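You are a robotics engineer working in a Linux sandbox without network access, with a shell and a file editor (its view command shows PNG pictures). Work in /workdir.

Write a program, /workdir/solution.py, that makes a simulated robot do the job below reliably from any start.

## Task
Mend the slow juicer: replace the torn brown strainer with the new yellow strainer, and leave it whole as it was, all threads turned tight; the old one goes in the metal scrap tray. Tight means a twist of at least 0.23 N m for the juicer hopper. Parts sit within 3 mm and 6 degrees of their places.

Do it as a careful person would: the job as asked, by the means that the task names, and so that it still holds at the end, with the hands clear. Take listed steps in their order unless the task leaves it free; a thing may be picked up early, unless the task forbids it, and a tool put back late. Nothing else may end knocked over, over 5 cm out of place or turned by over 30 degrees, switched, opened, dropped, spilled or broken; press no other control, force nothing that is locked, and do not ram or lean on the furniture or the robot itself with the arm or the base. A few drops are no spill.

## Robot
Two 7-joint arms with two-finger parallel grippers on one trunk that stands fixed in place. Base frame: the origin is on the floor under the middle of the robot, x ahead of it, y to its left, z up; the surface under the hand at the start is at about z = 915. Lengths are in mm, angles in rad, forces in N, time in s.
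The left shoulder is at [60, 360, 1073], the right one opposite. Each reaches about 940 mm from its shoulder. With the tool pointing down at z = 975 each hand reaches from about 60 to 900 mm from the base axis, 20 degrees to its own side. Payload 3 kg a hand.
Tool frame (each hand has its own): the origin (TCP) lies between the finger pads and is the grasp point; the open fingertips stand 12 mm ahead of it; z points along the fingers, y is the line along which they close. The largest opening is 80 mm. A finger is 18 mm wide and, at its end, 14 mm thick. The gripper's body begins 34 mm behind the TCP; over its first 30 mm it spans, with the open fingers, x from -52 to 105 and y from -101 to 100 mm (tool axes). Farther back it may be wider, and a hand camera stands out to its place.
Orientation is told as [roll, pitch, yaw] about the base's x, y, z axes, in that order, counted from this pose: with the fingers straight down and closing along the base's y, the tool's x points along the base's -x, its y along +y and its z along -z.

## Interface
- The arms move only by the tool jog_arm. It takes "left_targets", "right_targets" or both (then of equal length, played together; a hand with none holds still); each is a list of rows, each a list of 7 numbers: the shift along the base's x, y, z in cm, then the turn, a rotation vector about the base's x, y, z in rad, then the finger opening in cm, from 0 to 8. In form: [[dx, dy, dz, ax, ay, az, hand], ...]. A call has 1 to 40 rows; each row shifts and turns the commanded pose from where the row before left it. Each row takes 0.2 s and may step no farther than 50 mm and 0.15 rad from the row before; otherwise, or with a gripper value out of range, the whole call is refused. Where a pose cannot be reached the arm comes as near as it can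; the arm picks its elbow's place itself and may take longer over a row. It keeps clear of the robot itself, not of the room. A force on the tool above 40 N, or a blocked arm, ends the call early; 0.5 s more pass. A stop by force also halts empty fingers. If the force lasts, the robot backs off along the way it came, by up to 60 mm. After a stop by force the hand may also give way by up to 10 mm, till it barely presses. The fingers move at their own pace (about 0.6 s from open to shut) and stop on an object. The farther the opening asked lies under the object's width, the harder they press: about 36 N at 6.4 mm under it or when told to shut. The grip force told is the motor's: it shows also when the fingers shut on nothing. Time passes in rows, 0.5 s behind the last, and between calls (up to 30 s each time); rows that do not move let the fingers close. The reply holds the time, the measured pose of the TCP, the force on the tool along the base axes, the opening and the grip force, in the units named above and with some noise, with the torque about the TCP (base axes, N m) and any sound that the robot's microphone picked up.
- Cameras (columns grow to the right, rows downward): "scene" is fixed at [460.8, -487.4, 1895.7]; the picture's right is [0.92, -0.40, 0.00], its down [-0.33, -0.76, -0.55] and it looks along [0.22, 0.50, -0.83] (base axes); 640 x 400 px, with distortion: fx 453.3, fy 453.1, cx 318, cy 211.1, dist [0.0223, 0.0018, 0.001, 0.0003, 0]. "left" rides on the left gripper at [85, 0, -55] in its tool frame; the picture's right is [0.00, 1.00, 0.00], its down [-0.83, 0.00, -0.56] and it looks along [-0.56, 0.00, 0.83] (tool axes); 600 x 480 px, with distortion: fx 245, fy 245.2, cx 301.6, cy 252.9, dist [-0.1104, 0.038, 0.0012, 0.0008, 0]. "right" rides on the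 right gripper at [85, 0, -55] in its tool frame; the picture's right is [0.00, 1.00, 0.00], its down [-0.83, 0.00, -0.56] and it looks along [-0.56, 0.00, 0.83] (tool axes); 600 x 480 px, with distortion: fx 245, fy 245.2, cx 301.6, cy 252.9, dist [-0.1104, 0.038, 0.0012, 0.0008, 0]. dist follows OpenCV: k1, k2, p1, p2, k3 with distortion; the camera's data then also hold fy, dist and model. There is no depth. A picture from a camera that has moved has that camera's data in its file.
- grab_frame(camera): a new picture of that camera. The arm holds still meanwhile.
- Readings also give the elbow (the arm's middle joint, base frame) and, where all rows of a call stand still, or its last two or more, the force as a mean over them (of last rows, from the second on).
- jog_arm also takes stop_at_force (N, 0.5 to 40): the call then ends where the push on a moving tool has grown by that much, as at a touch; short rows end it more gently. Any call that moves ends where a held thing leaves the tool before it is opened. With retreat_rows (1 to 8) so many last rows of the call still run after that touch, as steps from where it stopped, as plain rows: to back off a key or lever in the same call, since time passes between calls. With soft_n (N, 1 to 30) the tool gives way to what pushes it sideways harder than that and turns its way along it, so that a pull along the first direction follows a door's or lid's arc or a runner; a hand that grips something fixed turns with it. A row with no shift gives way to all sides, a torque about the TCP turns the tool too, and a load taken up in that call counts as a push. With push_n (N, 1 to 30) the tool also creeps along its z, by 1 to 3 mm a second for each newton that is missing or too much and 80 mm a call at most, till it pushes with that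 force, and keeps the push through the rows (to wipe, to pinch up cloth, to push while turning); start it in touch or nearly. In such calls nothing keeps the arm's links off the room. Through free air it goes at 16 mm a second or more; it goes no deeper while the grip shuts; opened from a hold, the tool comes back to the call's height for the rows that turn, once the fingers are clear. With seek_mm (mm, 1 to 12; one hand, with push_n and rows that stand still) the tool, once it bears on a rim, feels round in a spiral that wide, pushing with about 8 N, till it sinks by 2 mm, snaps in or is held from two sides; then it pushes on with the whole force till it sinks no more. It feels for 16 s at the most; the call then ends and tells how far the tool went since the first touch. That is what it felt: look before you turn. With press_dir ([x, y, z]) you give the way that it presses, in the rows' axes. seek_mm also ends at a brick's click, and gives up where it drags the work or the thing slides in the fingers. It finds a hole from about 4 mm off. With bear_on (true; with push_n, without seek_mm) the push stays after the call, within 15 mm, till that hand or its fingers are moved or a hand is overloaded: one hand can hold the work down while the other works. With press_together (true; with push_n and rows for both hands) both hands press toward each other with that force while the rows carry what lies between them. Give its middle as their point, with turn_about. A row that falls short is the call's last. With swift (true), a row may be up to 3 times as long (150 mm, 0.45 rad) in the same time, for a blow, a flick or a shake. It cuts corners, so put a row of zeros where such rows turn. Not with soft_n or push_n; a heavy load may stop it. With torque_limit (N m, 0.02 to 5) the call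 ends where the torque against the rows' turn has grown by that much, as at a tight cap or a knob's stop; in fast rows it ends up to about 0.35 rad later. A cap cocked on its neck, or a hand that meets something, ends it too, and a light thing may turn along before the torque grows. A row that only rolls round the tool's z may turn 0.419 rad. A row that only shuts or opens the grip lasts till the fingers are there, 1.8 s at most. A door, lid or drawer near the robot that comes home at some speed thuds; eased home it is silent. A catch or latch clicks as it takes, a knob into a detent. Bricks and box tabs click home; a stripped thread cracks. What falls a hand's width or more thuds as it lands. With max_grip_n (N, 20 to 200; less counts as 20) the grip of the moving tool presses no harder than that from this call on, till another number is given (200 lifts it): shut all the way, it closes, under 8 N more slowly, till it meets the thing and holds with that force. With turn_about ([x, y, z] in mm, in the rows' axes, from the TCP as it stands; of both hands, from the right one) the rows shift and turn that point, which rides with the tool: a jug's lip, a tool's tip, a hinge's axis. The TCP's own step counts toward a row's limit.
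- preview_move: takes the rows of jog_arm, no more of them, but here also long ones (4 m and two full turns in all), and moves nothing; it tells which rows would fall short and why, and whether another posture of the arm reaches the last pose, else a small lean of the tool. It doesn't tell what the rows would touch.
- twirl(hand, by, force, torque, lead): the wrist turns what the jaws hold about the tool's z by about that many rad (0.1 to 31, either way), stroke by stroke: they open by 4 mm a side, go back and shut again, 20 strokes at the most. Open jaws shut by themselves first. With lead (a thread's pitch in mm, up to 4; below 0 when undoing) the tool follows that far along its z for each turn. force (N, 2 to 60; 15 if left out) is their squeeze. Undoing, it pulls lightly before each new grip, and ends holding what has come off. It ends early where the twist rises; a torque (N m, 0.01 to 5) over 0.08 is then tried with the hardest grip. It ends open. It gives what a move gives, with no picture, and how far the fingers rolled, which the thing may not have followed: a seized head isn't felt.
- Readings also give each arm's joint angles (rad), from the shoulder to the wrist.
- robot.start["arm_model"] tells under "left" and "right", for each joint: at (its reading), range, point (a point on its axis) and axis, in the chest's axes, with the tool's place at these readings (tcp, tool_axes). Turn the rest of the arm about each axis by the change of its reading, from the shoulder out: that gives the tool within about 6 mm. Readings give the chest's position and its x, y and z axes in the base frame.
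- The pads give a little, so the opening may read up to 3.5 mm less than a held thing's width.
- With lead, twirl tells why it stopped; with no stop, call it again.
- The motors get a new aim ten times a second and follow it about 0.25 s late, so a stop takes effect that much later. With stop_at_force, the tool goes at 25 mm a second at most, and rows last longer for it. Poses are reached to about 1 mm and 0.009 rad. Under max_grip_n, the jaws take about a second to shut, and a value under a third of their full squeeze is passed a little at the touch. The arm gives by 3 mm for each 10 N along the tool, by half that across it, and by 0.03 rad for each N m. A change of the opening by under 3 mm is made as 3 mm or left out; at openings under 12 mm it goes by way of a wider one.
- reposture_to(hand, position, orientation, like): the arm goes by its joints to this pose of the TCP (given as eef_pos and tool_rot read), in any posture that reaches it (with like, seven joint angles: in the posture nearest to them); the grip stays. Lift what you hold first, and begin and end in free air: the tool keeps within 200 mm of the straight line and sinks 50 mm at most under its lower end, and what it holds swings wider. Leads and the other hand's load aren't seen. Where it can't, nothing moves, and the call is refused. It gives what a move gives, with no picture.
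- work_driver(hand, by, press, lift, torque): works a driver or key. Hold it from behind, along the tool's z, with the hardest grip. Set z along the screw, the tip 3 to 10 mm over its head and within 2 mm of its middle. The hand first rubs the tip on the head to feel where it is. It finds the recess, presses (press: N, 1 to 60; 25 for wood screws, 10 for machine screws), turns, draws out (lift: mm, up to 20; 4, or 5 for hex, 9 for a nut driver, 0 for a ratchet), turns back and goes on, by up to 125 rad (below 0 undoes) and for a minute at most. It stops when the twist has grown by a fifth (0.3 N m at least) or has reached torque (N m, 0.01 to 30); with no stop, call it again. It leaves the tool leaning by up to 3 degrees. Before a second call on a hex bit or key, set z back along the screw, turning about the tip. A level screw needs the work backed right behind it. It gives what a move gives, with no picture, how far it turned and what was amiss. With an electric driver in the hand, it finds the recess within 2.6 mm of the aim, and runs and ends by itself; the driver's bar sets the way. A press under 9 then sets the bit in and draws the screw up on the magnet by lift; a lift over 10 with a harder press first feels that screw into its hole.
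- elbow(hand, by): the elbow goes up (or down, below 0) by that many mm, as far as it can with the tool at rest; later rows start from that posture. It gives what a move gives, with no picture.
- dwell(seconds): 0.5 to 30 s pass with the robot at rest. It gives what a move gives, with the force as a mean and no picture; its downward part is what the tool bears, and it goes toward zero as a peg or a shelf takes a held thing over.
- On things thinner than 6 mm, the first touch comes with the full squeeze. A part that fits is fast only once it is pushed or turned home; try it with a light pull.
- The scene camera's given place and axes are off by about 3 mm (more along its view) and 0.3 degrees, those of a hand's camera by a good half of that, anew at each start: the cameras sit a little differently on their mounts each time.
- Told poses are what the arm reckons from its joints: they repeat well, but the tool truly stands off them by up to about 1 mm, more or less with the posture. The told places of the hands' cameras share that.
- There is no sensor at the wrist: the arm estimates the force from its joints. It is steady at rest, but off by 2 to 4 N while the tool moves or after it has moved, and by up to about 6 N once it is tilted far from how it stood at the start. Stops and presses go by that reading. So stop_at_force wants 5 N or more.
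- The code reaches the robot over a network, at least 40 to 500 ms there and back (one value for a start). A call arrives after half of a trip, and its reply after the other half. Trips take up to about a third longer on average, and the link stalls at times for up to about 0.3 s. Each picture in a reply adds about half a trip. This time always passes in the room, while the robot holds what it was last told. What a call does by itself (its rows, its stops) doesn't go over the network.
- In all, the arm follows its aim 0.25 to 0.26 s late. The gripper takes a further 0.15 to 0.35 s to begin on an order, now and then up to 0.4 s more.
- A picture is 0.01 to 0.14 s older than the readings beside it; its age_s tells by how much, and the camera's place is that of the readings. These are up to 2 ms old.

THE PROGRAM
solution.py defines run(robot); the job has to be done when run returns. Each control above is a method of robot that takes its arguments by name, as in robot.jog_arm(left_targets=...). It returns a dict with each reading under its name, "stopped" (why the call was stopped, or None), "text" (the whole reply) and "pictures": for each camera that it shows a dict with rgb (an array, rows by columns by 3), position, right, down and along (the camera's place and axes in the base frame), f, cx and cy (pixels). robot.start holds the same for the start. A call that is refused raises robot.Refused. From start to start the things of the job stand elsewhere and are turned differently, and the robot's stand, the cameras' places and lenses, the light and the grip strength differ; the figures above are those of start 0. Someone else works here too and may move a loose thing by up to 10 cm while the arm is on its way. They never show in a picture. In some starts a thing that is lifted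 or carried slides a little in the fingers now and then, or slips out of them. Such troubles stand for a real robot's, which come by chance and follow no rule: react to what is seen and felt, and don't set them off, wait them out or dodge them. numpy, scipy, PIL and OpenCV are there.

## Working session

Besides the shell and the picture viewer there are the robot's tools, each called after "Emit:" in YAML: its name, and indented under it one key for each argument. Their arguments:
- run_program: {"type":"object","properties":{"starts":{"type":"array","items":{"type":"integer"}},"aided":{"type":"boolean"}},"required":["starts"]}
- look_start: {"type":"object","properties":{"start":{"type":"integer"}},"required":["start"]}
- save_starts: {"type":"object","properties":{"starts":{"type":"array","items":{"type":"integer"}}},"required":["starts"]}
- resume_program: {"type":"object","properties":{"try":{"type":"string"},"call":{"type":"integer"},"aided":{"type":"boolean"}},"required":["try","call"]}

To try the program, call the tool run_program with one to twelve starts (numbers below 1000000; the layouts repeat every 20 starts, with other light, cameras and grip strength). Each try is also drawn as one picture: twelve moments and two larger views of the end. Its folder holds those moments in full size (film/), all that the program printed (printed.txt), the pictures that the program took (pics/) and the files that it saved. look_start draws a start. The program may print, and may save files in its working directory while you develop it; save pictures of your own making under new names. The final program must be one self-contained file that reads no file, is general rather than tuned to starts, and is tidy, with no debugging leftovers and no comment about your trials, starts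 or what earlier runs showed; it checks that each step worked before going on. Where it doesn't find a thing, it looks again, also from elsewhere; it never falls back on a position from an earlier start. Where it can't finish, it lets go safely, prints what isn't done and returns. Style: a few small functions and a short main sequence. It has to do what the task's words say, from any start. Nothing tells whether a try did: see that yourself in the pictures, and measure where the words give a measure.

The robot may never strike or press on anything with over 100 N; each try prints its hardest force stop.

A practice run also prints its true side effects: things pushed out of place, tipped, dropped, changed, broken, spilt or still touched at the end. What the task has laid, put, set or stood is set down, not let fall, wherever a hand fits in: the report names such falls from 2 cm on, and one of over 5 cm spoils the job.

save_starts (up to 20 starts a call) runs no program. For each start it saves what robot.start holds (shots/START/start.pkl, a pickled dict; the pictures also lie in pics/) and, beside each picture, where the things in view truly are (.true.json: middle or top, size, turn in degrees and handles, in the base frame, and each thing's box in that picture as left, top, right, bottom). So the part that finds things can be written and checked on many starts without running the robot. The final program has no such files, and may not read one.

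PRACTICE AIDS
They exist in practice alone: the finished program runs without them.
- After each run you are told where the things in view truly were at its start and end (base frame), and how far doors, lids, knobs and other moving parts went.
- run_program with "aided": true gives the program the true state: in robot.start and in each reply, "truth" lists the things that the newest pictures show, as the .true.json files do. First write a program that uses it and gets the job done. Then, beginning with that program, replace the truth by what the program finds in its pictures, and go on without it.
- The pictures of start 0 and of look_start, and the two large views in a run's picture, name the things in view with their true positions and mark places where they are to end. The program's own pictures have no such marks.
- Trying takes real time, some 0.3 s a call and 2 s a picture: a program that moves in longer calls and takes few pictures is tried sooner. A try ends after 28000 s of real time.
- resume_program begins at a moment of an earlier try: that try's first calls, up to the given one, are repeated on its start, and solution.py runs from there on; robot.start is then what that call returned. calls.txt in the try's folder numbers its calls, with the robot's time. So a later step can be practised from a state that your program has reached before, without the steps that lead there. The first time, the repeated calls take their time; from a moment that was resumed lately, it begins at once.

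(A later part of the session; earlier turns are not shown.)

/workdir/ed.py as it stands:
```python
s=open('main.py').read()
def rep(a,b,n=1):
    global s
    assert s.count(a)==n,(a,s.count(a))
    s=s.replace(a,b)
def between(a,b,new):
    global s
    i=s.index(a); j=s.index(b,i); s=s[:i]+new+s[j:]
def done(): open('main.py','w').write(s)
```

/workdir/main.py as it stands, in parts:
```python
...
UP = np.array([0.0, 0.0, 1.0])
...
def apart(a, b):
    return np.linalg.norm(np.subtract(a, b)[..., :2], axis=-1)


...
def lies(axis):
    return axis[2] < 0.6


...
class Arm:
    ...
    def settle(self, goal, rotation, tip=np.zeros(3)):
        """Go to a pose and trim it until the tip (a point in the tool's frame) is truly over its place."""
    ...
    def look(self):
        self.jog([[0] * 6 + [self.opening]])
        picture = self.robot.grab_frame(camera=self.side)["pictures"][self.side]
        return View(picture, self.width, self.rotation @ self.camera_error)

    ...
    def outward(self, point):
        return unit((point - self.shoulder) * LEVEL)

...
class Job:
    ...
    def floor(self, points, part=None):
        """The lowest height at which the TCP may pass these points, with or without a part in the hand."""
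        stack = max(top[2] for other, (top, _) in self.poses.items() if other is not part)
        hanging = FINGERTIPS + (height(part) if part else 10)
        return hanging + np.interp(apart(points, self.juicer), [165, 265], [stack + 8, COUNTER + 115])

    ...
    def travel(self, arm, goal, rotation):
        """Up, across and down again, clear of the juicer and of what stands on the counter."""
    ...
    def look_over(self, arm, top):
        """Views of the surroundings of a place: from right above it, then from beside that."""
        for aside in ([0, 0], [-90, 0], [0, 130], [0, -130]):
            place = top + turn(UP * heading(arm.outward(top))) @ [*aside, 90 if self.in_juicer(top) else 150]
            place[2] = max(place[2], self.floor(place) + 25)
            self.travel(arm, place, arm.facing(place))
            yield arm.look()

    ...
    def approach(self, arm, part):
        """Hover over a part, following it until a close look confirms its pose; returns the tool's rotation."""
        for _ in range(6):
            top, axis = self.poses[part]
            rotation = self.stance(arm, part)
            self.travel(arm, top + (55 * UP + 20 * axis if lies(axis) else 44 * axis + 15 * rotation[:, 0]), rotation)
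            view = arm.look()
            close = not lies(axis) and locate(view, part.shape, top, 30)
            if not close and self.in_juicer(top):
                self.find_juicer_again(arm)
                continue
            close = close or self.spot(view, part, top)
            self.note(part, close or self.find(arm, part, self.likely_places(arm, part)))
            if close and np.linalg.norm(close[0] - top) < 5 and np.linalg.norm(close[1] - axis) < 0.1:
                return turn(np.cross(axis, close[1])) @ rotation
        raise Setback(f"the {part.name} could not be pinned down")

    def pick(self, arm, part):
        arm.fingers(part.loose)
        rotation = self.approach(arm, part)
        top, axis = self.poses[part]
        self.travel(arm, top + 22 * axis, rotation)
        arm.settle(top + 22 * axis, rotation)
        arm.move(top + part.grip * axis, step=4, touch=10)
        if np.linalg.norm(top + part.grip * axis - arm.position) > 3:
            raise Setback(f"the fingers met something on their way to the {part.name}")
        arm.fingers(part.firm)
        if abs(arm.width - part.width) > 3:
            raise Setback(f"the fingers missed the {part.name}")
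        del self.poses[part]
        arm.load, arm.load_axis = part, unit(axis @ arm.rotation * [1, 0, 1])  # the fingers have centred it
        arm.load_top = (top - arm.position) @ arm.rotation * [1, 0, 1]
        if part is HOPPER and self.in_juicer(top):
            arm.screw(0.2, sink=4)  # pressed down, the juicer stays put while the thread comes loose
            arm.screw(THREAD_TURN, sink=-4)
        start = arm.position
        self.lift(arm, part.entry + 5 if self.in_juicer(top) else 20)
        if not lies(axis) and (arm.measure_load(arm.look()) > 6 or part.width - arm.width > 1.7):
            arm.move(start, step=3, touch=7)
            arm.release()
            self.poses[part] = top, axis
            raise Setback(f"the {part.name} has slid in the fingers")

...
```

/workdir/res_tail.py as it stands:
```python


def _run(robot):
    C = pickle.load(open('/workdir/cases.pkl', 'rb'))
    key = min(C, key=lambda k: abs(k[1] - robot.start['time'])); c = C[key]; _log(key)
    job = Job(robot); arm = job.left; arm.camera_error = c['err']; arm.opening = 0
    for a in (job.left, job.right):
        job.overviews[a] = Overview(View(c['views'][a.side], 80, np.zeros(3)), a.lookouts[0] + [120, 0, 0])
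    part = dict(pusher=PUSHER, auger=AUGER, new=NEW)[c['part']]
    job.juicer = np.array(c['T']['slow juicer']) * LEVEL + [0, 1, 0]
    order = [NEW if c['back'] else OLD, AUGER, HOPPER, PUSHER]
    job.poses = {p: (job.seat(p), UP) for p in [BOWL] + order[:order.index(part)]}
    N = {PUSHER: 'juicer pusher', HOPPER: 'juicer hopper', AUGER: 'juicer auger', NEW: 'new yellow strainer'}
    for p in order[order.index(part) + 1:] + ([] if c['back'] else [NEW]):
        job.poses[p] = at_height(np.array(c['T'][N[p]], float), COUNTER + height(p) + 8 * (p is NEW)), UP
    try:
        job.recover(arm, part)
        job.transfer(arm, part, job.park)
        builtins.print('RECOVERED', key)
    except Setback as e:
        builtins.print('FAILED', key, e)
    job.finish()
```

View /workdir/pics/b.png

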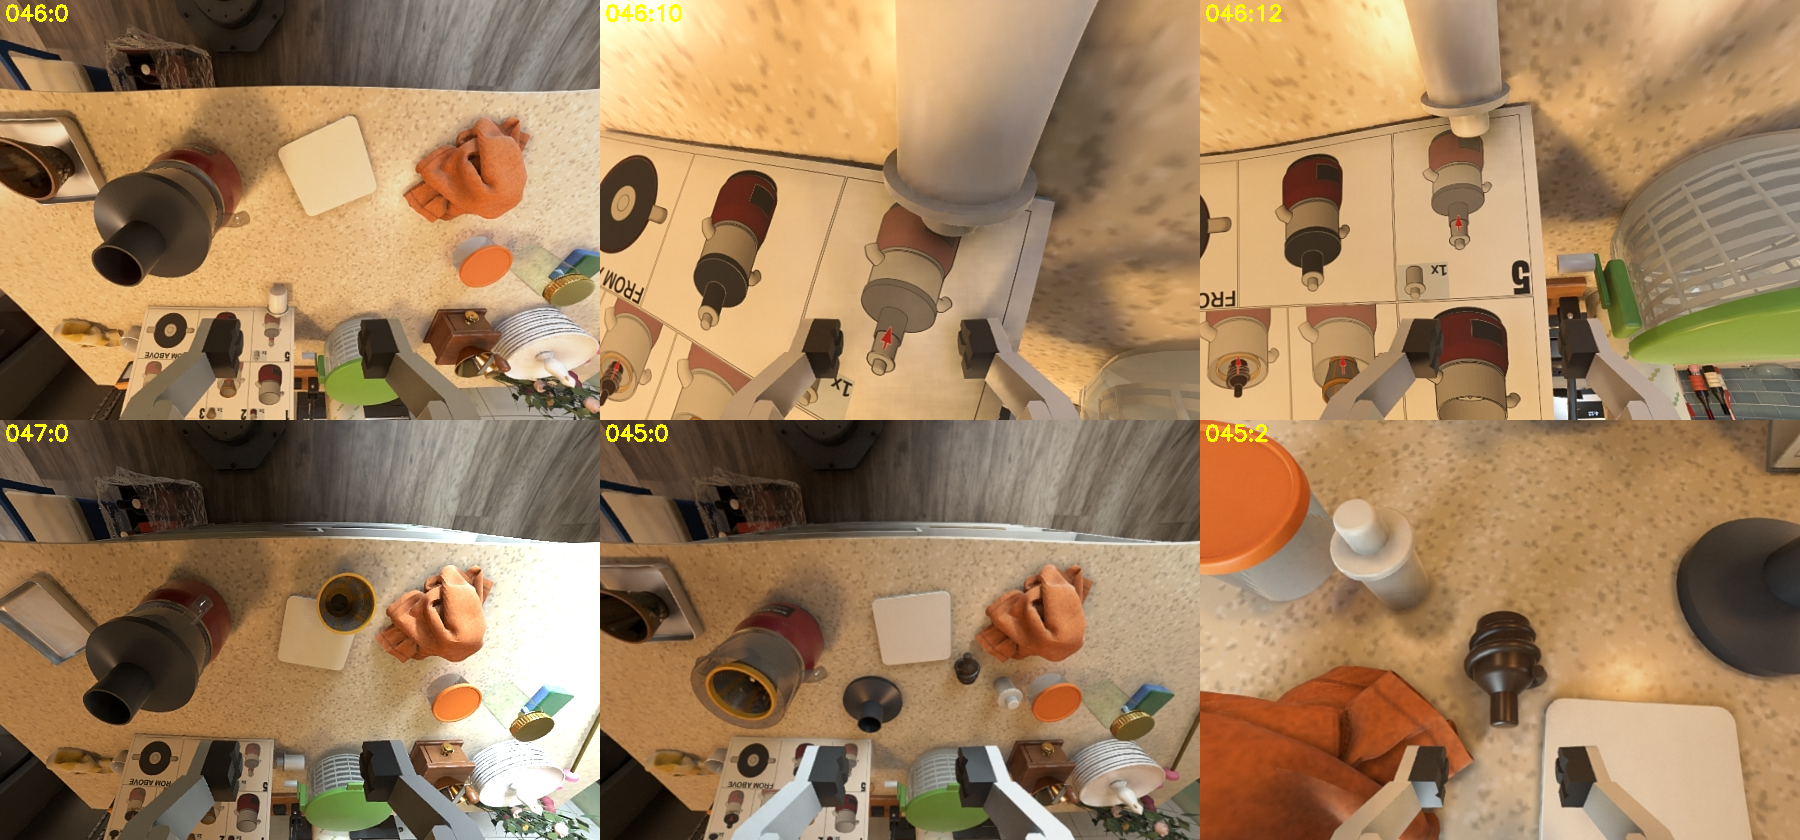

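```bash
cd /workdir && cat > e.py <<'E'
from ed import *
rep('''            place[2] = max(place[2], self.floor(place) + 25)
''','''            place -= max(apart(place, arm.shoulder) - 710, 0) * arm.outward(place)
            place[2] = max(place[2], self.floor(place) + 25)
''')
rep('''            self.travel(arm, top + (55 * UP + 20 * axis if lies(axis) else 44 * axis + 15 * rotation[:, 0]), rotation)
            view = arm.look()
''','''            if not lies(axis):
                self.travel(arm, top + 44 * axis + 15 * rotation[:, 0], rotation)
            view = next(self.look_over(arm, top - 30 * axis)) if lies(axis) else arm.look()
''')
rep('''        self.travel(arm, top + 22 * axis, rotation)
        arm.settle(top + 22 * axis, rotation)
''','''        self.travel(arm, top + 22 * axis, rotation)
        arm.settle(top + 22 * axis, rotation)
''')
done()
E
python e.py; cat main.py dbg_tail.py res_tail.py > solution.py; python -c "import main"
```

```text
(no output)
```

Emit:
resume_program:
  try: "022_start53"
  call: 32
  aided: true

```text
start 53: the program ran to its end; ended at 215 s after 70 calls; force stops 0; side effects: none; picture: runs/048_start53/film.png
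truly, at the start (base frame, mm): slow juicer middle [575.0, 84.0, 1017.0], turned -49.0 degrees; new yellow strainer middle [539.0, 371.0, 958.0], turned 137.0 degrees; juicer pusher middle [574.0, 85.0, 1180.0], turned -49.0 degrees; juicer hopper middle [574.0, 85.0, 1152.0], turned -49.0 degrees; torn brown strainer middle [574.0, 85.0, 1082.0], turned -49.0 degrees; scrap tray top [586.0, -237.0, 919.0], turned -65.0 degrees
truly, at the end (base frame, mm): slow juicer middle [575.0, 84.0, 1017.0], turned -49.0 degrees; new yellow strainer middle [539.0, 371.0, 958.0], turned 137.0 degrees; juicer pusher middle [772.0, 520.0, 955.0], turned -104.0 degrees; juicer hopper middle [574.0, 85.0, 1152.0], turned -49.0 degrees; torn brown strainer middle [574.0, 85.0, 1082.0], turned -49.0 degrees; scrap tray top [586.0, -237.0, 919.0], turned -65.0 degrees; metal scrap tray middle [586.0, -237.0, 929.0], turned -65.0 degrees; small white board middle [621.0, 332.0, 919.0], turned -101.0 degrees
truly, parts that move: salad spinner lid turns from 0 (shut) to 100 (open) degrees: -0 at the start, -0 to -0 on the way, -0 at the end; hand coffee mill crank turns from 0 (shut) to 360 (open) degrees: 0 at the start, 0 to 0 on the way, 0 at the end; salad spinner basket turns from 0 (shut) to 90 (open) degrees: 0 at the start, 0 to 0 on the way, 0 at the end; hand coffee mill grounds drawer slides from 0 (shut) to 75 (open) mm: 0 at the start, 0 to 0 on the way, 0 at the end
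setback: something is in the left hand's way
RECOVERED ('022_start53', 63.9)
```

Emit:
resume_program:
  try: "026_start0"
  call: 167
  aided: true

```text
start 0: the program ran to its end; ended at 802 s after 244 calls; force stops 0; side effects: none; picture: runs/049_start0/film.png
truly, at the start (base frame, mm): slow juicer middle [605.0, 88.0, 1017.0], turned -73.0 degrees; new yellow strainer middle [564.0, 348.0, 960.0], turned -91.0 degrees; juicer pusher middle [605.0, 89.0, 1180.0], turned -73.0 degrees; juicer hopper middle [605.0, 89.0, 1152.0], turned -73.0 degrees; torn brown strainer middle [605.0, 89.0, 1082.0], turned -73.0 degrees; scrap tray top [569.0, -218.0, 919.0], turned -122.0 degrees; small white board middle [564.0, 348.0, 919.0], turned -91.0 degrees; orange t-shirt middle [573.0, 569.0, 947.0], its own corners (two of the hem, then the upper outer ends) [[494.0, 565.0, 916.0], [566.0, 573.0, 916.0], [622.0, 471.0, 916.0], [518.0, 646.0, 916.0]], the middle of its top edge [657.0, 546.0, 920.0], 20% lying open
truly, at the end (base frame, mm): slow juicer middle [605.0, 88.0, 1017.0], turned -73.0 degrees; new yellow strainer middle [604.0, 88.0, 1082.0], turned -116.0 degrees; juicer auger middle [727.0, 147.0, 943.0], turned -16.0 degrees; juicer pusher middle [778.0, 535.0, 955.0], turned -31.0 degrees; juicer hopper middle [799.0, 391.0, 957.0], turned -44.0 degrees; torn brown strainer middle [570.0, -218.0, 955.0], turned -97.0 degrees; scrap tray top [569.0, -218.0, 919.0], turned -122.0 degrees; small white board middle [564.0, 348.0, 919.0], turned -91.0 degrees; metal scrap tray middle [569.0, -218.0, 929.0], turned -122.0 degrees
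truly, parts that move: hand coffee mill crank turns from 0 (shut) to 360 (open) degrees: 0 at the start, 0 to 0 on the way, 0 at the end; salad spinner lid turns from 0 (shut) to 100 (open) degrees: -0 at the start, -0 to -0 on the way, -0 at the end; hand coffee mill grounds drawer slides from 0 (shut) to 75 (open) mm: 0 at the start, 0 to 0 on the way, 0 at the end; salad spinner basket turns from 0 (shut) to 90 (open) degrees: 0 at the start, 0 to 0 on the way, 0 at the end; salad spinner crank turns from 0 (shut) to 360 (open) degrees: -0 at the start, -0 to -0 on the way, -0 at the end
setback: the auger could not be pinned down
setback: the auger could not be pinned down
setback: the auger could not be pinned down
setback: the auger could not be pinned down
setback: the auger could not be pinned down
setback: the auger could not be pinned down
setback: the auger could not be pinned down
setback: the auger could not be pinned down
FAILED ('026_start0', 270.2) the auger could not be pinned down
```

Emit:
resume_program:
  try: "026_start1"
  call: 156
  aided: true

```text
start 1: the program ran to its end; ended at 336 s after 33 calls; force stops 0; side effects: none; picture: runs/050_start1/film.png
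truly, at the start (base frame, mm): slow juicer middle [554.0, 112.0, 1017.0], turned -91.0 degrees; new yellow strainer middle [474.0, 363.0, 958.0], turned -16.0 degrees; juicer pusher middle [554.0, 113.0, 1180.0], turned -91.0 degrees; juicer hopper middle [554.0, 113.0, 1152.0], turned -91.0 degrees; torn brown strainer middle [554.0, 113.0, 1082.0], turned -91.0 degrees; scrap tray top [503.0, -164.0, 919.0], turned -97.0 degrees; metal scrap tray middle [503.0, -164.0, 929.0], turned -97.0 degrees; small white board middle [562.0, 382.0, 919.0], turned -94.0 degrees
truly, at the end (base frame, mm): slow juicer middle [554.0, 112.0, 1017.0], turned -91.0 degrees; new yellow strainer middle [554.0, 113.0, 1082.0], turned -42.0 degrees; juicer auger middle [797.0, 182.0, 943.0], turned 158.0 degrees; juicer pusher middle [693.0, 573.0, 955.0], turned -45.0 degrees; juicer hopper middle [791.0, 466.0, 957.0], turned -56.0 degrees; torn brown strainer middle [508.0, -163.0, 955.0], turned -124.0 degrees; scrap tray top [503.0, -164.0, 919.0], turned -97.0 degrees; small white board middle [562.0, 382.0, 919.0], turned -94.0 degrees; metal scrap tray middle [503.0, -164.0, 929.0], turned -97.0 degrees
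truly, parts that move: hand coffee mill crank turns from 0 (shut) to 360 (open) degrees: 0 at the start, 0 to 0 on the way, 0 at the end; salad spinner lid turns from 0 (shut) to 100 (open) degrees: -0 at the start, -0 to -0 on the way, -0 at the end; hand coffee mill grounds drawer slides from 0 (shut) to 75 (open) mm: 0 at the start, 0 to 0 on the way, 0 at the end; salad spinner basket turns from 0 (shut) to 90 (open) degrees: 0 at the start, 0 to 0 on the way, 0 at the end; salad spinner crank turns from 0 (shut) to 360 (open) degrees: -0 at the start, -0 to -0 on the way, -0 at the end
setback: the hand has no room at the auger
setback: the hand has no room at the auger
setback: the hand has no room at the auger
setback: the hand has no room at the auger
setback: the hand has no room at the auger
setback: the hand has no room at the auger
setback: the hand has no room at the auger
setback: the hand has no room at the auger
FAILED ('026_start1', 291.7) the hand has no room at the auger
```

Emit:
resume_program:
  try: "026_start12"
  call: 212
  aided: true

```text
start 12: the program ran to its end; ended at 536 s after 73 calls; force stops 0; side effects: none; picture: runs/051_start12/film.png
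truly, at the start (base frame, mm): slow juicer middle [576.0, 41.0, 1017.0], turned -98.0 degrees; new yellow strainer middle [542.0, 243.0, 957.0], turned -180.0 degrees; juicer pusher middle [576.0, 42.0, 1180.0], turned -98.0 degrees; juicer hopper middle [576.0, 42.0, 1152.0], turned -98.0 degrees; torn brown strainer middle [576.0, 42.0, 1082.0], turned -98.0 degrees; scrap tray top [537.0, -183.0, 919.0], turned -90.0 degrees
truly, at the end (base frame, mm): slow juicer middle [575.0, 41.0, 1017.0], turned -100.0 degrees; new yellow strainer middle [576.0, 43.0, 1082.0], turned 161.0 degrees; juicer pusher middle [746.0, 495.0, 955.0], turned -117.0 degrees; juicer hopper middle [575.0, 42.0, 1152.0], turned -98.0 degrees; torn brown strainer middle [536.0, -184.0, 955.0], turned -116.0 degrees; scrap tray top [537.0, -183.0, 919.0], turned -90.0 degrees; small white board middle [589.0, 335.0, 919.0], turned -91.0 degrees; metal scrap tray middle [537.0, -183.0, 929.0], turned -90.0 degrees
truly, parts that move: hand coffee mill crank turns from 0 (shut) to 360 (open) degrees: 0 at the start, 0 to 0 on the way, 0 at the end; salad spinner lid turns from 0 (shut) to 100 (open) degrees: -0 at the start, -0 to -0 on the way, -0 at the end; salad spinner basket turns from 0 (shut) to 90 (open) degrees: 0 at the start, 0 to 0 on the way, 0 at the end; hand coffee mill grounds drawer slides from 0 (shut) to 75 (open) mm: 0 at the start, 0 to 0 on the way, 0 at the end; salad spinner crank turns from 0 (shut) to 360 (open) degrees: -0 at the start, -0 to -0 on the way, -0 at the end
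RECOVERED ('026_start12', 383.2)
```

Emit:
resume_program:
  try: "026_start2"
  call: 165
  aided: true

```text
start 2: the program ran to its end; ended at 448 s after 84 calls; force stops 0; side effects: none; picture: runs/052_start2/film.png
truly, at the start (base frame, mm): slow juicer middle [523.0, 131.0, 1017.0], turned -95.0 degrees; new yellow strainer middle [553.0, 457.0, 958.0], turned -150.0 degrees; juicer pusher middle [523.0, 132.0, 1180.0], turned -95.0 degrees; juicer hopper middle [523.0, 132.0, 1152.0], turned -95.0 degrees; torn brown strainer middle [523.0, 132.0, 1082.0], turned -95.0 degrees; scrap tray top [516.0, -132.0, 919.0], turned -113.0 degrees; metal scrap tray middle [516.0, -132.0, 929.0], turned -113.0 degrees
truly, at the end (base frame, mm): slow juicer middle [523.0, 131.0, 1017.0], turned -95.0 degrees; new yellow strainer middle [523.0, 132.0, 1082.0], turned 174.0 degrees; juicer auger middle [798.0, 312.0, 951.0], turned -50.0 degrees; juicer pusher middle [713.0, 572.0, 955.0], turned -51.0 degrees; juicer hopper middle [793.0, 453.0, 957.0], turned -61.0 degrees; torn brown strainer middle [514.0, -133.0, 955.0], turned -115.0 degrees; scrap tray top [516.0, -132.0, 919.0], turned -113.0 degrees; small white board middle [573.0, 361.0, 919.0], turned -106.0 degrees; metal scrap tray middle [516.0, -132.0, 929.0], turned -113.0 degrees
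truly, parts that move: hand coffee mill crank turns from 0 (shut) to 360 (open) degrees: 0 at the start, 0 to 0 on the way, 0 at the end; salad spinner lid turns from 0 (shut) to 100 (open) degrees: -0 at the start, -0 to -0 on the way, -0 at the end; hand coffee mill grounds drawer slides from 0 (shut) to 75 (open) mm: 0 at the start, 0 to 0 on the way, 0 at the end; salad spinner basket turns from 0 (shut) to 90 (open) degrees: 0 at the start, 0 to 0 on the way, 0 at the end; salad spinner crank turns from 0 (shut) to 360 (open) degrees: -0 at the start, -0 to -0 on the way, -0 at the end
setback: the auger slipped out of the fingers
RECOVERED ('026_start2', 281.1)
```

Emit:
resume_program:
  try: "026_start3"
  call: 126
  aided: true

```text
start 3: the program ran to its end; ended at 1934 s after 735 calls; force stops 0; side effects: none; picture: runs/053_start3/film.png
truly, at the start (base frame, mm): slow juicer middle [549.0, 123.0, 1017.0], turned -111.0 degrees; new yellow strainer middle [491.0, 418.0, 960.0], turned -142.0 degrees; juicer pusher middle [550.0, 124.0, 1180.0], turned -111.0 degrees; juicer hopper middle [550.0, 124.0, 1152.0], turned -111.0 degrees; torn brown strainer middle [550.0, 124.0, 1082.0], turned -111.0 degrees; scrap tray top [528.0, -194.0, 919.0], turned -122.0 degrees
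truly, at the end (base frame, mm): slow juicer middle [549.0, 122.0, 1017.0], turned -111.0 degrees; new yellow strainer middle [479.0, 395.0, 963.0], turned -158.0 degrees; juicer auger middle [799.0, 330.0, 951.0], turned -87.0 degrees; juicer pusher middle [698.0, 582.0, 955.0], turned -66.0 degrees; juicer hopper middle [791.0, 470.0, 957.0], turned -77.0 degrees; torn brown strainer middle [529.0, -193.0, 955.0], turned -141.0 degrees; scrap tray top [528.0, -194.0, 919.0], turned -122.0 degrees; small white board middle [555.0, 373.0, 919.0], turned -64.0 degrees; metal scrap tray middle [528.0, -194.0, 929.0], turned -122.0 degrees
truly, parts that move: hand coffee mill crank turns from 0 (shut) to 360 (open) degrees: 0 at the start, 0 to 0 on the way, 0 at the end; salad spinner lid turns from 0 (shut) to 100 (open) degrees: -0 at the start, -0 to -0 on the way, -0 at the end; hand coffee mill grounds drawer slides from 0 (shut) to 75 (open) mm: 0 at the start, 0 to 0 on the way, 0 at the end; salad spinner basket turns from 0 (shut) to 90 (open) degrees: 0 at the start, 0 to 0 on the way, 0 at the end; salad spinner crank turns from 0 (shut) to 360 (open) degrees: -0 at the start, -0 to -0 on the way, -0 at the end
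setback: the new strainer could not be pinned down
setback: the new strainer could not be pinned down
setback: the new strainer could not be pinned down
setback: the new strainer could not be pinned down
setback: the new strainer could not be pinned down
setback: the new strainer could not be pinned down
setback: the new strainer could not be pinned down
setback: the new strainer could not be pinned down
FAILED ('026_start3', 237.4) the new strainer could not be pinned down
```

Emit:
resume_program:
  try: "026_start4"
  call: 210
  aided: true

```text
start 4: the program ran to its end; ended at 483 s after 44 calls; force stops 0; side effects: none; picture: runs/054_start4/film.png
truly, at the start (base frame, mm): slow juicer middle [514.0, 123.0, 1017.0], turned -70.0 degrees; new yellow strainer middle [514.0, 419.0, 960.0], turned 93.0 degrees; juicer pusher middle [514.0, 124.0, 1180.0], turned -70.0 degrees; juicer hopper middle [514.0, 124.0, 1152.0], turned -70.0 degrees; torn brown strainer middle [514.0, 124.0, 1082.0], turned -70.0 degrees; scrap tray top [513.0, -166.0, 919.0], turned -100.0 degrees
truly, at the end (base frame, mm): slow juicer middle [512.0, 124.0, 1017.0], turned -75.0 degrees; new yellow strainer middle [512.0, 126.0, 1082.0], turned 52.0 degrees; juicer pusher middle [697.0, 571.0, 955.0], turned -98.0 degrees; juicer hopper middle [512.0, 126.0, 1152.0], turned -74.0 degrees; torn brown strainer middle [511.0, -166.0, 955.0], turned -93.0 degrees; scrap tray top [513.0, -166.0, 919.0], turned -100.0 degrees; small white board middle [542.0, 362.0, 919.0], turned -93.0 degrees; metal scrap tray middle [513.0, -166.0, 929.0], turned -100.0 degrees
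truly, parts that move: hand coffee mill crank turns from 0 (shut) to 360 (open) degrees: 0 at the start, 0 to 0 on the way, 0 at the end; salad spinner lid turns from 0 (shut) to 100 (open) degrees: -0 at the start, -0 to -0 on the way, -0 at the end; hand coffee mill grounds drawer slides from 0 (shut) to 75 (open) mm: 0 at the start, 0 to 0 on the way, 0 at the end; salad spinner basket turns from 0 (shut) to 90 (open) degrees: 0 at the start, 0 to 0 on the way, 0 at the end; salad spinner crank turns from 0 (shut) to 360 (open) degrees: -0 at the start, -0 to -0 on the way, -0 at the end
RECOVERED ('026_start4', 392.6)
```

Emit:
resume_program:
  try: "026_start5"
  call: 227
  aided: true

```text
start 5: the program ran to its end; ended at 510 s after 80 calls; force stops 0; side effects: none; picture: runs/055_start5/film.png
truly, at the start (base frame, mm): slow juicer middle [585.0, 153.0, 1017.0], turned -83.0 degrees; new yellow strainer middle [576.0, 370.0, 960.0], turned 167.0 degrees; juicer pusher middle [584.0, 154.0, 1180.0], turned -83.0 degrees; juicer hopper middle [584.0, 154.0, 1152.0], turned -83.0 degrees; torn brown strainer middle [584.0, 154.0, 1082.0], turned -83.0 degrees; scrap tray top [553.0, -108.0, 919.0], turned -72.0 degrees
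truly, at the end (base frame, mm): slow juicer middle [583.0, 154.0, 1017.0], turned -89.0 degrees; new yellow strainer middle [583.0, 156.0, 1082.0], turned 139.0 degrees; juicer pusher middle [770.0, 572.0, 955.0], turned 26.0 degrees; juicer hopper middle [583.0, 155.0, 1152.0], turned -88.0 degrees; torn brown strainer middle [552.0, -108.0, 955.0], turned -100.0 degrees; scrap tray top [553.0, -108.0, 919.0], turned -72.0 degrees; small white board middle [589.0, 420.0, 919.0], turned -55.0 degrees
truly, parts that move: hand coffee mill crank turns from 0 (shut) to 360 (open) degrees: 0 at the start, 0 to 0 on the way, 0 at the end; salad spinner lid turns from 0 (shut) to 100 (open) degrees: -0 at the start, -0 to -0 on the way, -0 at the end; salad spinner basket turns from 0 (shut) to 90 (open) degrees: 0 at the start, 0 to 0 on the way, 0 at the end; hand coffee mill grounds drawer slides from 0 (shut) to 75 (open) mm: 0 at the start, 0 to 0 on the way, 0 at the end; salad spinner crank turns from 0 (shut) to 360 (open) degrees: -0 at the start, -0 to -0 on the way, -0 at the end
RECOVERED ('026_start5', 355.3)
```

Emit:
resume_program:
  try: "026_start8"
  call: 131
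  aided: true

```text
start 8: the program ran to its end; ended at 1726 s after 621 calls; force stops 0; side effects: none; picture: runs/056_start8/film.png
truly, at the start (base frame, mm): slow juicer middle [575.0, 50.0, 1017.0], turned -74.0 degrees; new yellow strainer middle [570.0, 297.0, 960.0], turned 123.0 degrees; juicer pusher middle [574.0, 51.0, 1180.0], turned -74.0 degrees; juicer hopper middle [574.0, 51.0, 1152.0], turned -74.0 degrees; torn brown strainer middle [574.0, 51.0, 1082.0], turned -74.0 degrees; scrap tray top [552.0, -236.0, 919.0], turned -80.0 degrees
truly, at the end (base frame, mm): slow juicer middle [574.0, 50.0, 1017.0], turned -74.0 degrees; new yellow strainer middle [604.0, 317.0, 964.0], turned 166.0 degrees; juicer auger middle [788.0, 255.0, 951.0], turned -51.0 degrees; juicer pusher middle [750.0, 499.0, 955.0], turned -31.0 degrees; juicer hopper middle [839.0, 387.0, 957.0], turned -41.0 degrees; torn brown strainer middle [550.0, -237.0, 955.0], turned -100.0 degrees; scrap tray top [552.0, -236.0, 919.0], turned -80.0 degrees; metal scrap tray middle [552.0, -236.0, 929.0], turned -80.0 degrees; small white board middle [634.0, 304.0, 919.0], turned -82.0 degrees
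truly, parts that move: hand coffee mill crank turns from 0 (shut) to 360 (open) degrees: 0 at the start, 0 to 0 on the way, 0 at the end; salad spinner lid turns from 0 (shut) to 100 (open) degrees: -0 at the start, -0 to -0 on the way, -0 at the end; salad spinner basket turns from 0 (shut) to 90 (open) degrees: 0 at the start, 0 to 0 on the way, 0 at the end; hand coffee mill grounds drawer slides from 0 (shut) to 75 (open) mm: 0 at the start, 0 to 0 on the way, 0 at the end; salad spinner crank turns from 0 (shut) to 360 (open) degrees: -0 at the start, -0 to -0 on the way, -0 at the end
setback: the new strainer could not be pinned down
setback: the new strainer could not be pinned down
setback: the new strainer could not be pinned down
setback: the new strainer could not be pinned down
setback: the new strainer could not be pinned down
setback: the new strainer could not be pinned down
setback: the new strainer could not be pinned down
setback: the new strainer could not be pinned down
FAILED ('026_start8', 254.6) the new strainer could not be pinned down
```

Emit:
resume_program:
  try: "027_start11"
  call: 159
  aided: true

```text
start 11: the program ran to its end; ended at 962 s after 416 calls; force stops 0; side effects: none; picture: runs/057_start11/film.png
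truly, at the start (base frame, mm): slow juicer middle [558.0, 74.0, 1017.0], turned -89.0 degrees; new yellow strainer middle [552.0, 347.0, 960.0], turned 43.0 degrees; juicer pusher middle [558.0, 75.0, 1180.0], turned -89.0 degrees; juicer hopper middle [558.0, 75.0, 1152.0], turned -89.0 degrees; torn brown strainer middle [558.0, 75.0, 1082.0], turned -89.0 degrees; scrap tray top [593.0, -181.0, 919.0], turned -100.0 degrees; metal scrap tray middle [593.0, -181.0, 929.0], turned -100.0 degrees; small white board middle [568.0, 295.0, 919.0], turned -77.0 degrees
truly, at the end (base frame, mm): slow juicer middle [558.0, 74.0, 1017.0], turned -89.0 degrees; new yellow strainer middle [557.0, 76.0, 1082.0], turned 13.0 degrees; juicer auger middle [817.0, -98.0, 943.0], turned -178.0 degrees; juicer pusher middle [750.0, 517.0, 955.0], turned -47.0 degrees; juicer hopper middle [798.0, 381.0, 957.0], turned -57.0 degrees; torn brown strainer middle [592.0, -183.0, 955.0], turned -112.0 degrees; scrap tray top [593.0, -181.0, 919.0], turned -100.0 degrees; small white board middle [568.0, 295.0, 919.0], turned -77.0 degrees; metal scrap tray middle [593.0, -181.0, 929.0], turned -100.0 degrees
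truly, parts that move: hand coffee mill crank turns from 0 (shut) to 360 (open) degrees: 0 at the start, 0 to 0 on the way, 0 at the end; salad spinner lid turns from 0 (shut) to 100 (open) degrees: -0 at the start, -0 to -0 on the way, -0 at the end; hand coffee mill grounds drawer slides from 0 (shut) to 75 (open) mm: 0 at the start, 0 to 0 on the way, 0 at the end; salad spinner basket turns from 0 (shut) to 90 (open) degrees: 0 at the start, 0 to 0 on the way, 0 at the end; salad spinner crank turns from 0 (shut) to 360 (open) degrees: -0 at the start, -0 to -0 on the way, -0 at the end
setback: the auger could not be pinned down
setback: the auger could not be pinned down
setback: the auger slipped out of the fingers
setback: the auger could not be pinned down
setback: the auger could not be pinned down
setback: the left hand did not get where it was sent
setback: the auger could not be pinned down
setback: the left hand did not get where it was sent
FAILED ('027_start11', 281.5) the left hand did not get where it was sent
```

Emit:
resume_program:
  try: "027_start14"
  call: 89
  aided: true

```text
start 14: the program ran to its end; ended at 483 s after 133 calls; force stops 0; side effects: none; picture: runs/058_start14/film.png
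truly, at the start (base frame, mm): slow juicer middle [601.0, 96.0, 1017.0], turned -82.0 degrees; new yellow strainer middle [587.0, 399.0, 960.0], turned 153.0 degrees; juicer pusher middle [601.0, 97.0, 1180.0], turned -82.0 degrees; juicer hopper middle [601.0, 97.0, 1152.0], turned -82.0 degrees; torn brown strainer middle [601.0, 97.0, 1082.0], turned -82.0 degrees; scrap tray top [566.0, -234.0, 919.0], turned -62.0 degrees
truly, at the end (base frame, mm): slow juicer middle [601.0, 96.0, 1017.0], turned -82.0 degrees; new yellow strainer middle [592.0, 396.0, 960.0], turned 153.0 degrees; juicer auger middle [789.0, 257.0, 943.0], turned -86.0 degrees; juicer pusher middle [776.0, 531.0, 955.0], turned -43.0 degrees; juicer hopper middle [823.0, 395.0, 957.0], turned -54.0 degrees; torn brown strainer middle [601.0, 96.0, 1082.0], turned -82.0 degrees; scrap tray top [566.0, -234.0, 919.0], turned -62.0 degrees; metal scrap tray middle [566.0, -234.0, 929.0], turned -62.0 degrees; small white board middle [638.0, 362.0, 919.0], turned -90.0 degrees
truly, parts that move: hand coffee mill crank turns from 0 (shut) to 360 (open) degrees: 0 at the start, 0 to 0 on the way, 0 at the end; salad spinner lid turns from 0 (shut) to 100 (open) degrees: -0 at the start, -0 to -0 on the way, -0 at the end; hand coffee mill grounds drawer slides from 0 (shut) to 75 (open) mm: 0 at the start, 0 to 0 on the way, 0 at the end; salad spinner basket turns from 0 (shut) to 90 (open) degrees: 0 at the start, 0 to 0 on the way, 0 at the end; salad spinner crank turns from 0 (shut) to 360 (open) degrees: -0 at the start, -0 to -0 on the way, -0 at the end
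setback: the fingers missed the auger
setback: the fingers missed the auger
setback: the fingers missed the auger
setback: the fingers missed the auger
setback: the fingers missed the auger
FAILED ('027_start14', 193.8) the fingers missed the auger
```

```bash
cd /workdir && cat > lg.sh <<'E'
#!/bin/bash
# lg.sh run nlines : condensed log
r=$(ls -d runs/$1_*); echo == $r
grep -vE "^  [0-9]+ [lr][0-9]" $r/out.txt | tr -s ' ' | cut -c1-110 | awk '/^ PIC/{printf "\n%s",$0;next} /NOFIT/{printf " |no %s",$3;next} {printf " | %s",$0} END{print ""}' | sed -n "${3:-1},$2p"
E
chmod +x lg.sh; ./lg.sh 049 9; ./lg.sh 050 12; ./lg.sh 053 10; ./lg.sh 056 10; ./lg.sh 057 10; ./lg.sh 058 22
```

```text
== runs/049_start0
 | ('026_start0', 270.2) | > recover left auger | > find left auger
 PIC 0 |  CHANGES [[458.0, 155.0], [473.0, 215.0], [556.0, 360.0], [549.0, -143.0], [548.0, 226.0], [719.0, 162.0], [74
 PIC 1 |  FIT SCREW 0.42 [715.7 174.6 987. ] [-0. -0.] err [-11.3 27.6 8. ] | > pick left auger
 PIC 2 |no 0.25 |no 0.25 |  FIT SCREW 0.49 [718.2 110.5 949.1] [-14.7 -54.4] err [ 0.4 -2.3 -0.4]
 PIC 3 |no 0.32 |  FIT SCREW 0.43 [712.9 174.7 987. ] [ 0. -0.] err [-14.1 27.7 8. ]
 PIC 4 |no 0.26 |no 0.26 |  FIT SCREW 0.44 [717.6 110.8 949.1] [-15.7 -54.1] err [ 0.5 -2.1 -0.3]
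 PIC 5 |no 0.31 |  FIT SCREW 0.46 [714.2 173.6 987. ] [-0. -0.] err [-12.8 26.6 8. ]
 PIC 6 |no 0.25 |no 0.25 |  FIT SCREW 0.47 [718.5 110.8 949.3] [-14.3 -54.4] err [ 0.5 -2. -0.4]
 PIC 7 |no 0.33 |  FIT SCREW 0.42 [713. 172.6 987. ] [0. 0.] err [-14. 25.6 8. ] | SETBACK pick the auger could not be pinned down | > recover left auger | > pick left auger
== runs/050_start1
 | ('026_start1', 291.7) | > recover left auger | > find left auger
 PIC 0 |  CHANGES [[483.0, 364.0], [492.0, -125.0], [789.0, 190.0]]
 PIC 1 |  FIT SCREW 0.41 [911.3 85.5 987. ] [0. 0.] err [114.3 -96.5 8. ] | > pick left auger | SETBACK pick the hand has no room at the auger | > recover left auger | > pick left auger | SETBACK pick the hand has no room at the auger | > recover left auger | > pick left auger | SETBACK pick the hand has no room at the auger | > recover left auger | > pick left auger | SETBACK pick the hand has no room at the auger | > recover left auger | > pick left auger | SETBACK pick the hand has no room at the auger | > recover left auger | > pick left auger | SETBACK pick the hand has no room at the auger | > recover left auger | > pick left auger | SETBACK pick the hand has no room at the auger | > recover left auger | > pick left auger | SETBACK pick the hand has no room at the auger | > recover left auger | > finish | END
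== runs/053_start3
 | ('026_start3', 237.4) | > recover left new strainer | > find left new strainer
 PIC 0 |  CHANGES [[501.0, 414.0], [516.0, -132.0]]
 PIC 1 |no 0.32 |no 0.35
 PIC 2 |no 0.38 |no 0.34
 PIC 3 |no 0.51 |  FIT BASKET 0.74 [469.9 424.3 966.3] [-14.3 52.7] err [-0.1 -3.8 -7.5] | > pick left new strainer
 PIC 4 |no 0.31 |no 0.27 | > find left new strainer
 PIC 5 |  CHANGES [[501.0, 414.0], [515.0, -133.0]]
 PIC 6 |no 0.32 |  FIT BASKET 0.74 [469.4 428.1 966.4] [-13.7 53.2] err [-0.9 -0.3 -6.9]
 PIC 7 |no 0.32 |no 0.28 | > find left new strainer
 PIC 8 |  CHANGES [[502.0, 415.0], [515.0, -133.0]]
== runs/056_start8
 | ('026_start8', 254.6) | > recover left new strainer | > find left new strainer
 PIC 0 |  CHANGES [[516.0, 184.0], [516.0, 318.0], [597.0, 299.0], [679.0, 313.0]]
 PIC 1 |no 0.36 |no 0.38
 PIC 2 |no 0.46 |  FIT BASKET 0.59 [625. 286.1 966.5] [ 26.7 -48.8] err [ 4.2 -0.2 -6.1] | > pick left new strainer
 PIC 3 |no 0.17 |no 0.35 | > find left new strainer
 PIC 4 |  CHANGES [[514.0, 184.0], [516.0, 316.0], [597.0, 299.0], [816.0, 750.0]]
 PIC 5 |no 0.36 |no 0.38
 PIC 6 |no 0.45 |  FIT BASKET 0.58 [626.3 286.9 966.4] [ 27.1 -48.6] err [ 5.3 0.4 -6.1]
 PIC 7 |no 0.18 |no 0.25 | > find left new strainer
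 PIC 8 |  CHANGES [[516.0, 184.0], [516.0, 319.0], [597.0, 300.0], [677.0, 310.0], [814.0, 750.0]]
== runs/057_start11
 | ('027_start11', 281.5) | > recover left auger | > find left auger
 PIC 0 |  CHANGES [[549.0, 351.0], [529.0, -149.0], [596.0, 173.0], [829.0, 64.0], [813.0, 746.0], [849.0, 711.0], [864
 PIC 1 |no 0.37 |  FIT SCREW 0.46 [825.5 148.7 948.9] [53.7 16.2] err [-0.2 -0.4 -0.5] | > pick left auger
 PIC 2 |  FIT SCREW 0.43 [769.1 143.3 987. ] [ 0. -0.] err [-22.9 4.3 9. ]
 PIC 3 |no 0.36 |no 0.36 |  FIT SCREW 0.51 [825.4 149.4 949. ] [53.5 16.7] err [-0.2 -0.1 -0.4]
 PIC 4 |  FIT SCREW 0.43 [768.7 144. 987. ] [-0. -0.] err [-23.3 5. 9. ]
 PIC 5 |no 0.36 |no 0.36 |  FIT SCREW 0.54 [825.5 149.1 949. ] [53.4 16.9] err [-0.1 -0.5 -0.5]
 PIC 6 |  FIT SCREW 0.43 [768.3 144.6 987. ] [ 0. -0.] err [-23.7 5.6 9. ]
 PIC 7 |no 0.37 |no 0.37 |  FIT SCREW 0.52 [825.6 149.1 949. ] [53.5 16.8] err [ 0. -0.4 -0.5] | SETBACK pick the auger could not be pinned down | > recover left auger | > pick left auger
 PIC 8 |  FIT SCREW 0.42 [768. 144.2 987. ] [0. 0.] err [-24. 5.2 9. ]
== runs/058_start14
 | ('027_start14', 193.8) | > recover left auger | > find left auger
 PIC 0 |  CHANGES [[698.0, 269.0], [786.0, 750.0], [812.0, 750.0]]
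 PIC 1 |  FIT SCREW 0.40 [687.5 278.3 987. ] [-0. 0.] err [-7.5 7.3 8. ] | > pick left auger
 PIC 2 |no 0.33 |no 0.34 |  FIT SCREW 0.58 [666.5 290.2 949. ] [-47.3 30.3] err [ 1.3 0.2 -1.1]
 PIC 3 |no 0.38 |  FIT SCREW 0.62 [666.7 289.6 949. ] [-47.7 29.5] err [ 1.7 0.1 -1.3] | > put_right left | > pick left auger
 PIC 4 |no 0.31 |  FIT SCREW 0.66 [755.4 252.1 949.1] [-55.9 -2. ] err [ 1.6 0.3 -1.7]
 PIC 5 |no 0.31 |  FIT SCREW 0.66 [755.5 251.8 949. ] [-55.9 -2. ] err [ 1.6 0.1 -1.7] | > put_right left | > pick left auger
 PIC 6 |no 0.38 |  FIT SCREW 0.63 [759.6 247.6 949. ] [-54.8 11.7] err [ 1. -1.8 -0.6]
 PIC 7 |  FIT SCREW 0.41 [785.6 245.5 987. ] [0. 0.] err [-7.4 3.5 9. ]
 PIC 8 |  FIT SCREW 0.42 [790. 242. 987.] [ 0. -0.] err [-3. 0. 9.]
 PIC 9 |  FIT SCREW 0.40 [789.9 242. 987. ] [0. 0.] err [-3.1 0. 9. ] | SETBACK pick the fingers missed the auger | > recover left auger | > pick left auger
 PIC 10 |  FIT SCREW 0.40 [792.7 248.7 987. ] [0. 0.] err [-2.3 -0.3 9. ]
 PIC 11 |  FIT SCREW 0.44 [792.6 248.9 987. ] [0. 0.] err [-2.4 -0.1 9. ] | SETBACK pick the fingers missed the auger | > recover left auger | > pick left auger
 PIC 12 |  FIT SCREW 0.42 [793.1 248.4 987. ] [ 0. -0.] err [-1.9 -0.6 9. ] | SETBACK pick the fingers missed the auger | > recover left auger | > pick left auger
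 PIC 13 |  FIT SCREW 0.43 [793.1 248.4 987. ] [ 0. -0.] err [-1.9 -0.6 9. ] | SETBACK pick the fingers missed the auger | > recover left auger | > pick left auger
 PIC 14 |  FIT SCREW 0.44 [793.7 249.4 987. ] [0. 0.] err [-2.3 -0.6 9. ] | SETBACK pick the fingers missed the auger | > recover left auger | > pick left auger
 PIC 15 |no 0.27 |no 0.27 |  FIT SCREW 0.69 [770.4 278. 948.9] [-53.8 16.1] err [ 2.2 -0.1 -1.3]
 PIC 16 |no 0.32 |  FIT SCREW 0.67 [770.3 277.4 949.1] [-53.7 15.9] err [ 2.1 -0.6 -1.5] | > put_right left | > finish | END
```

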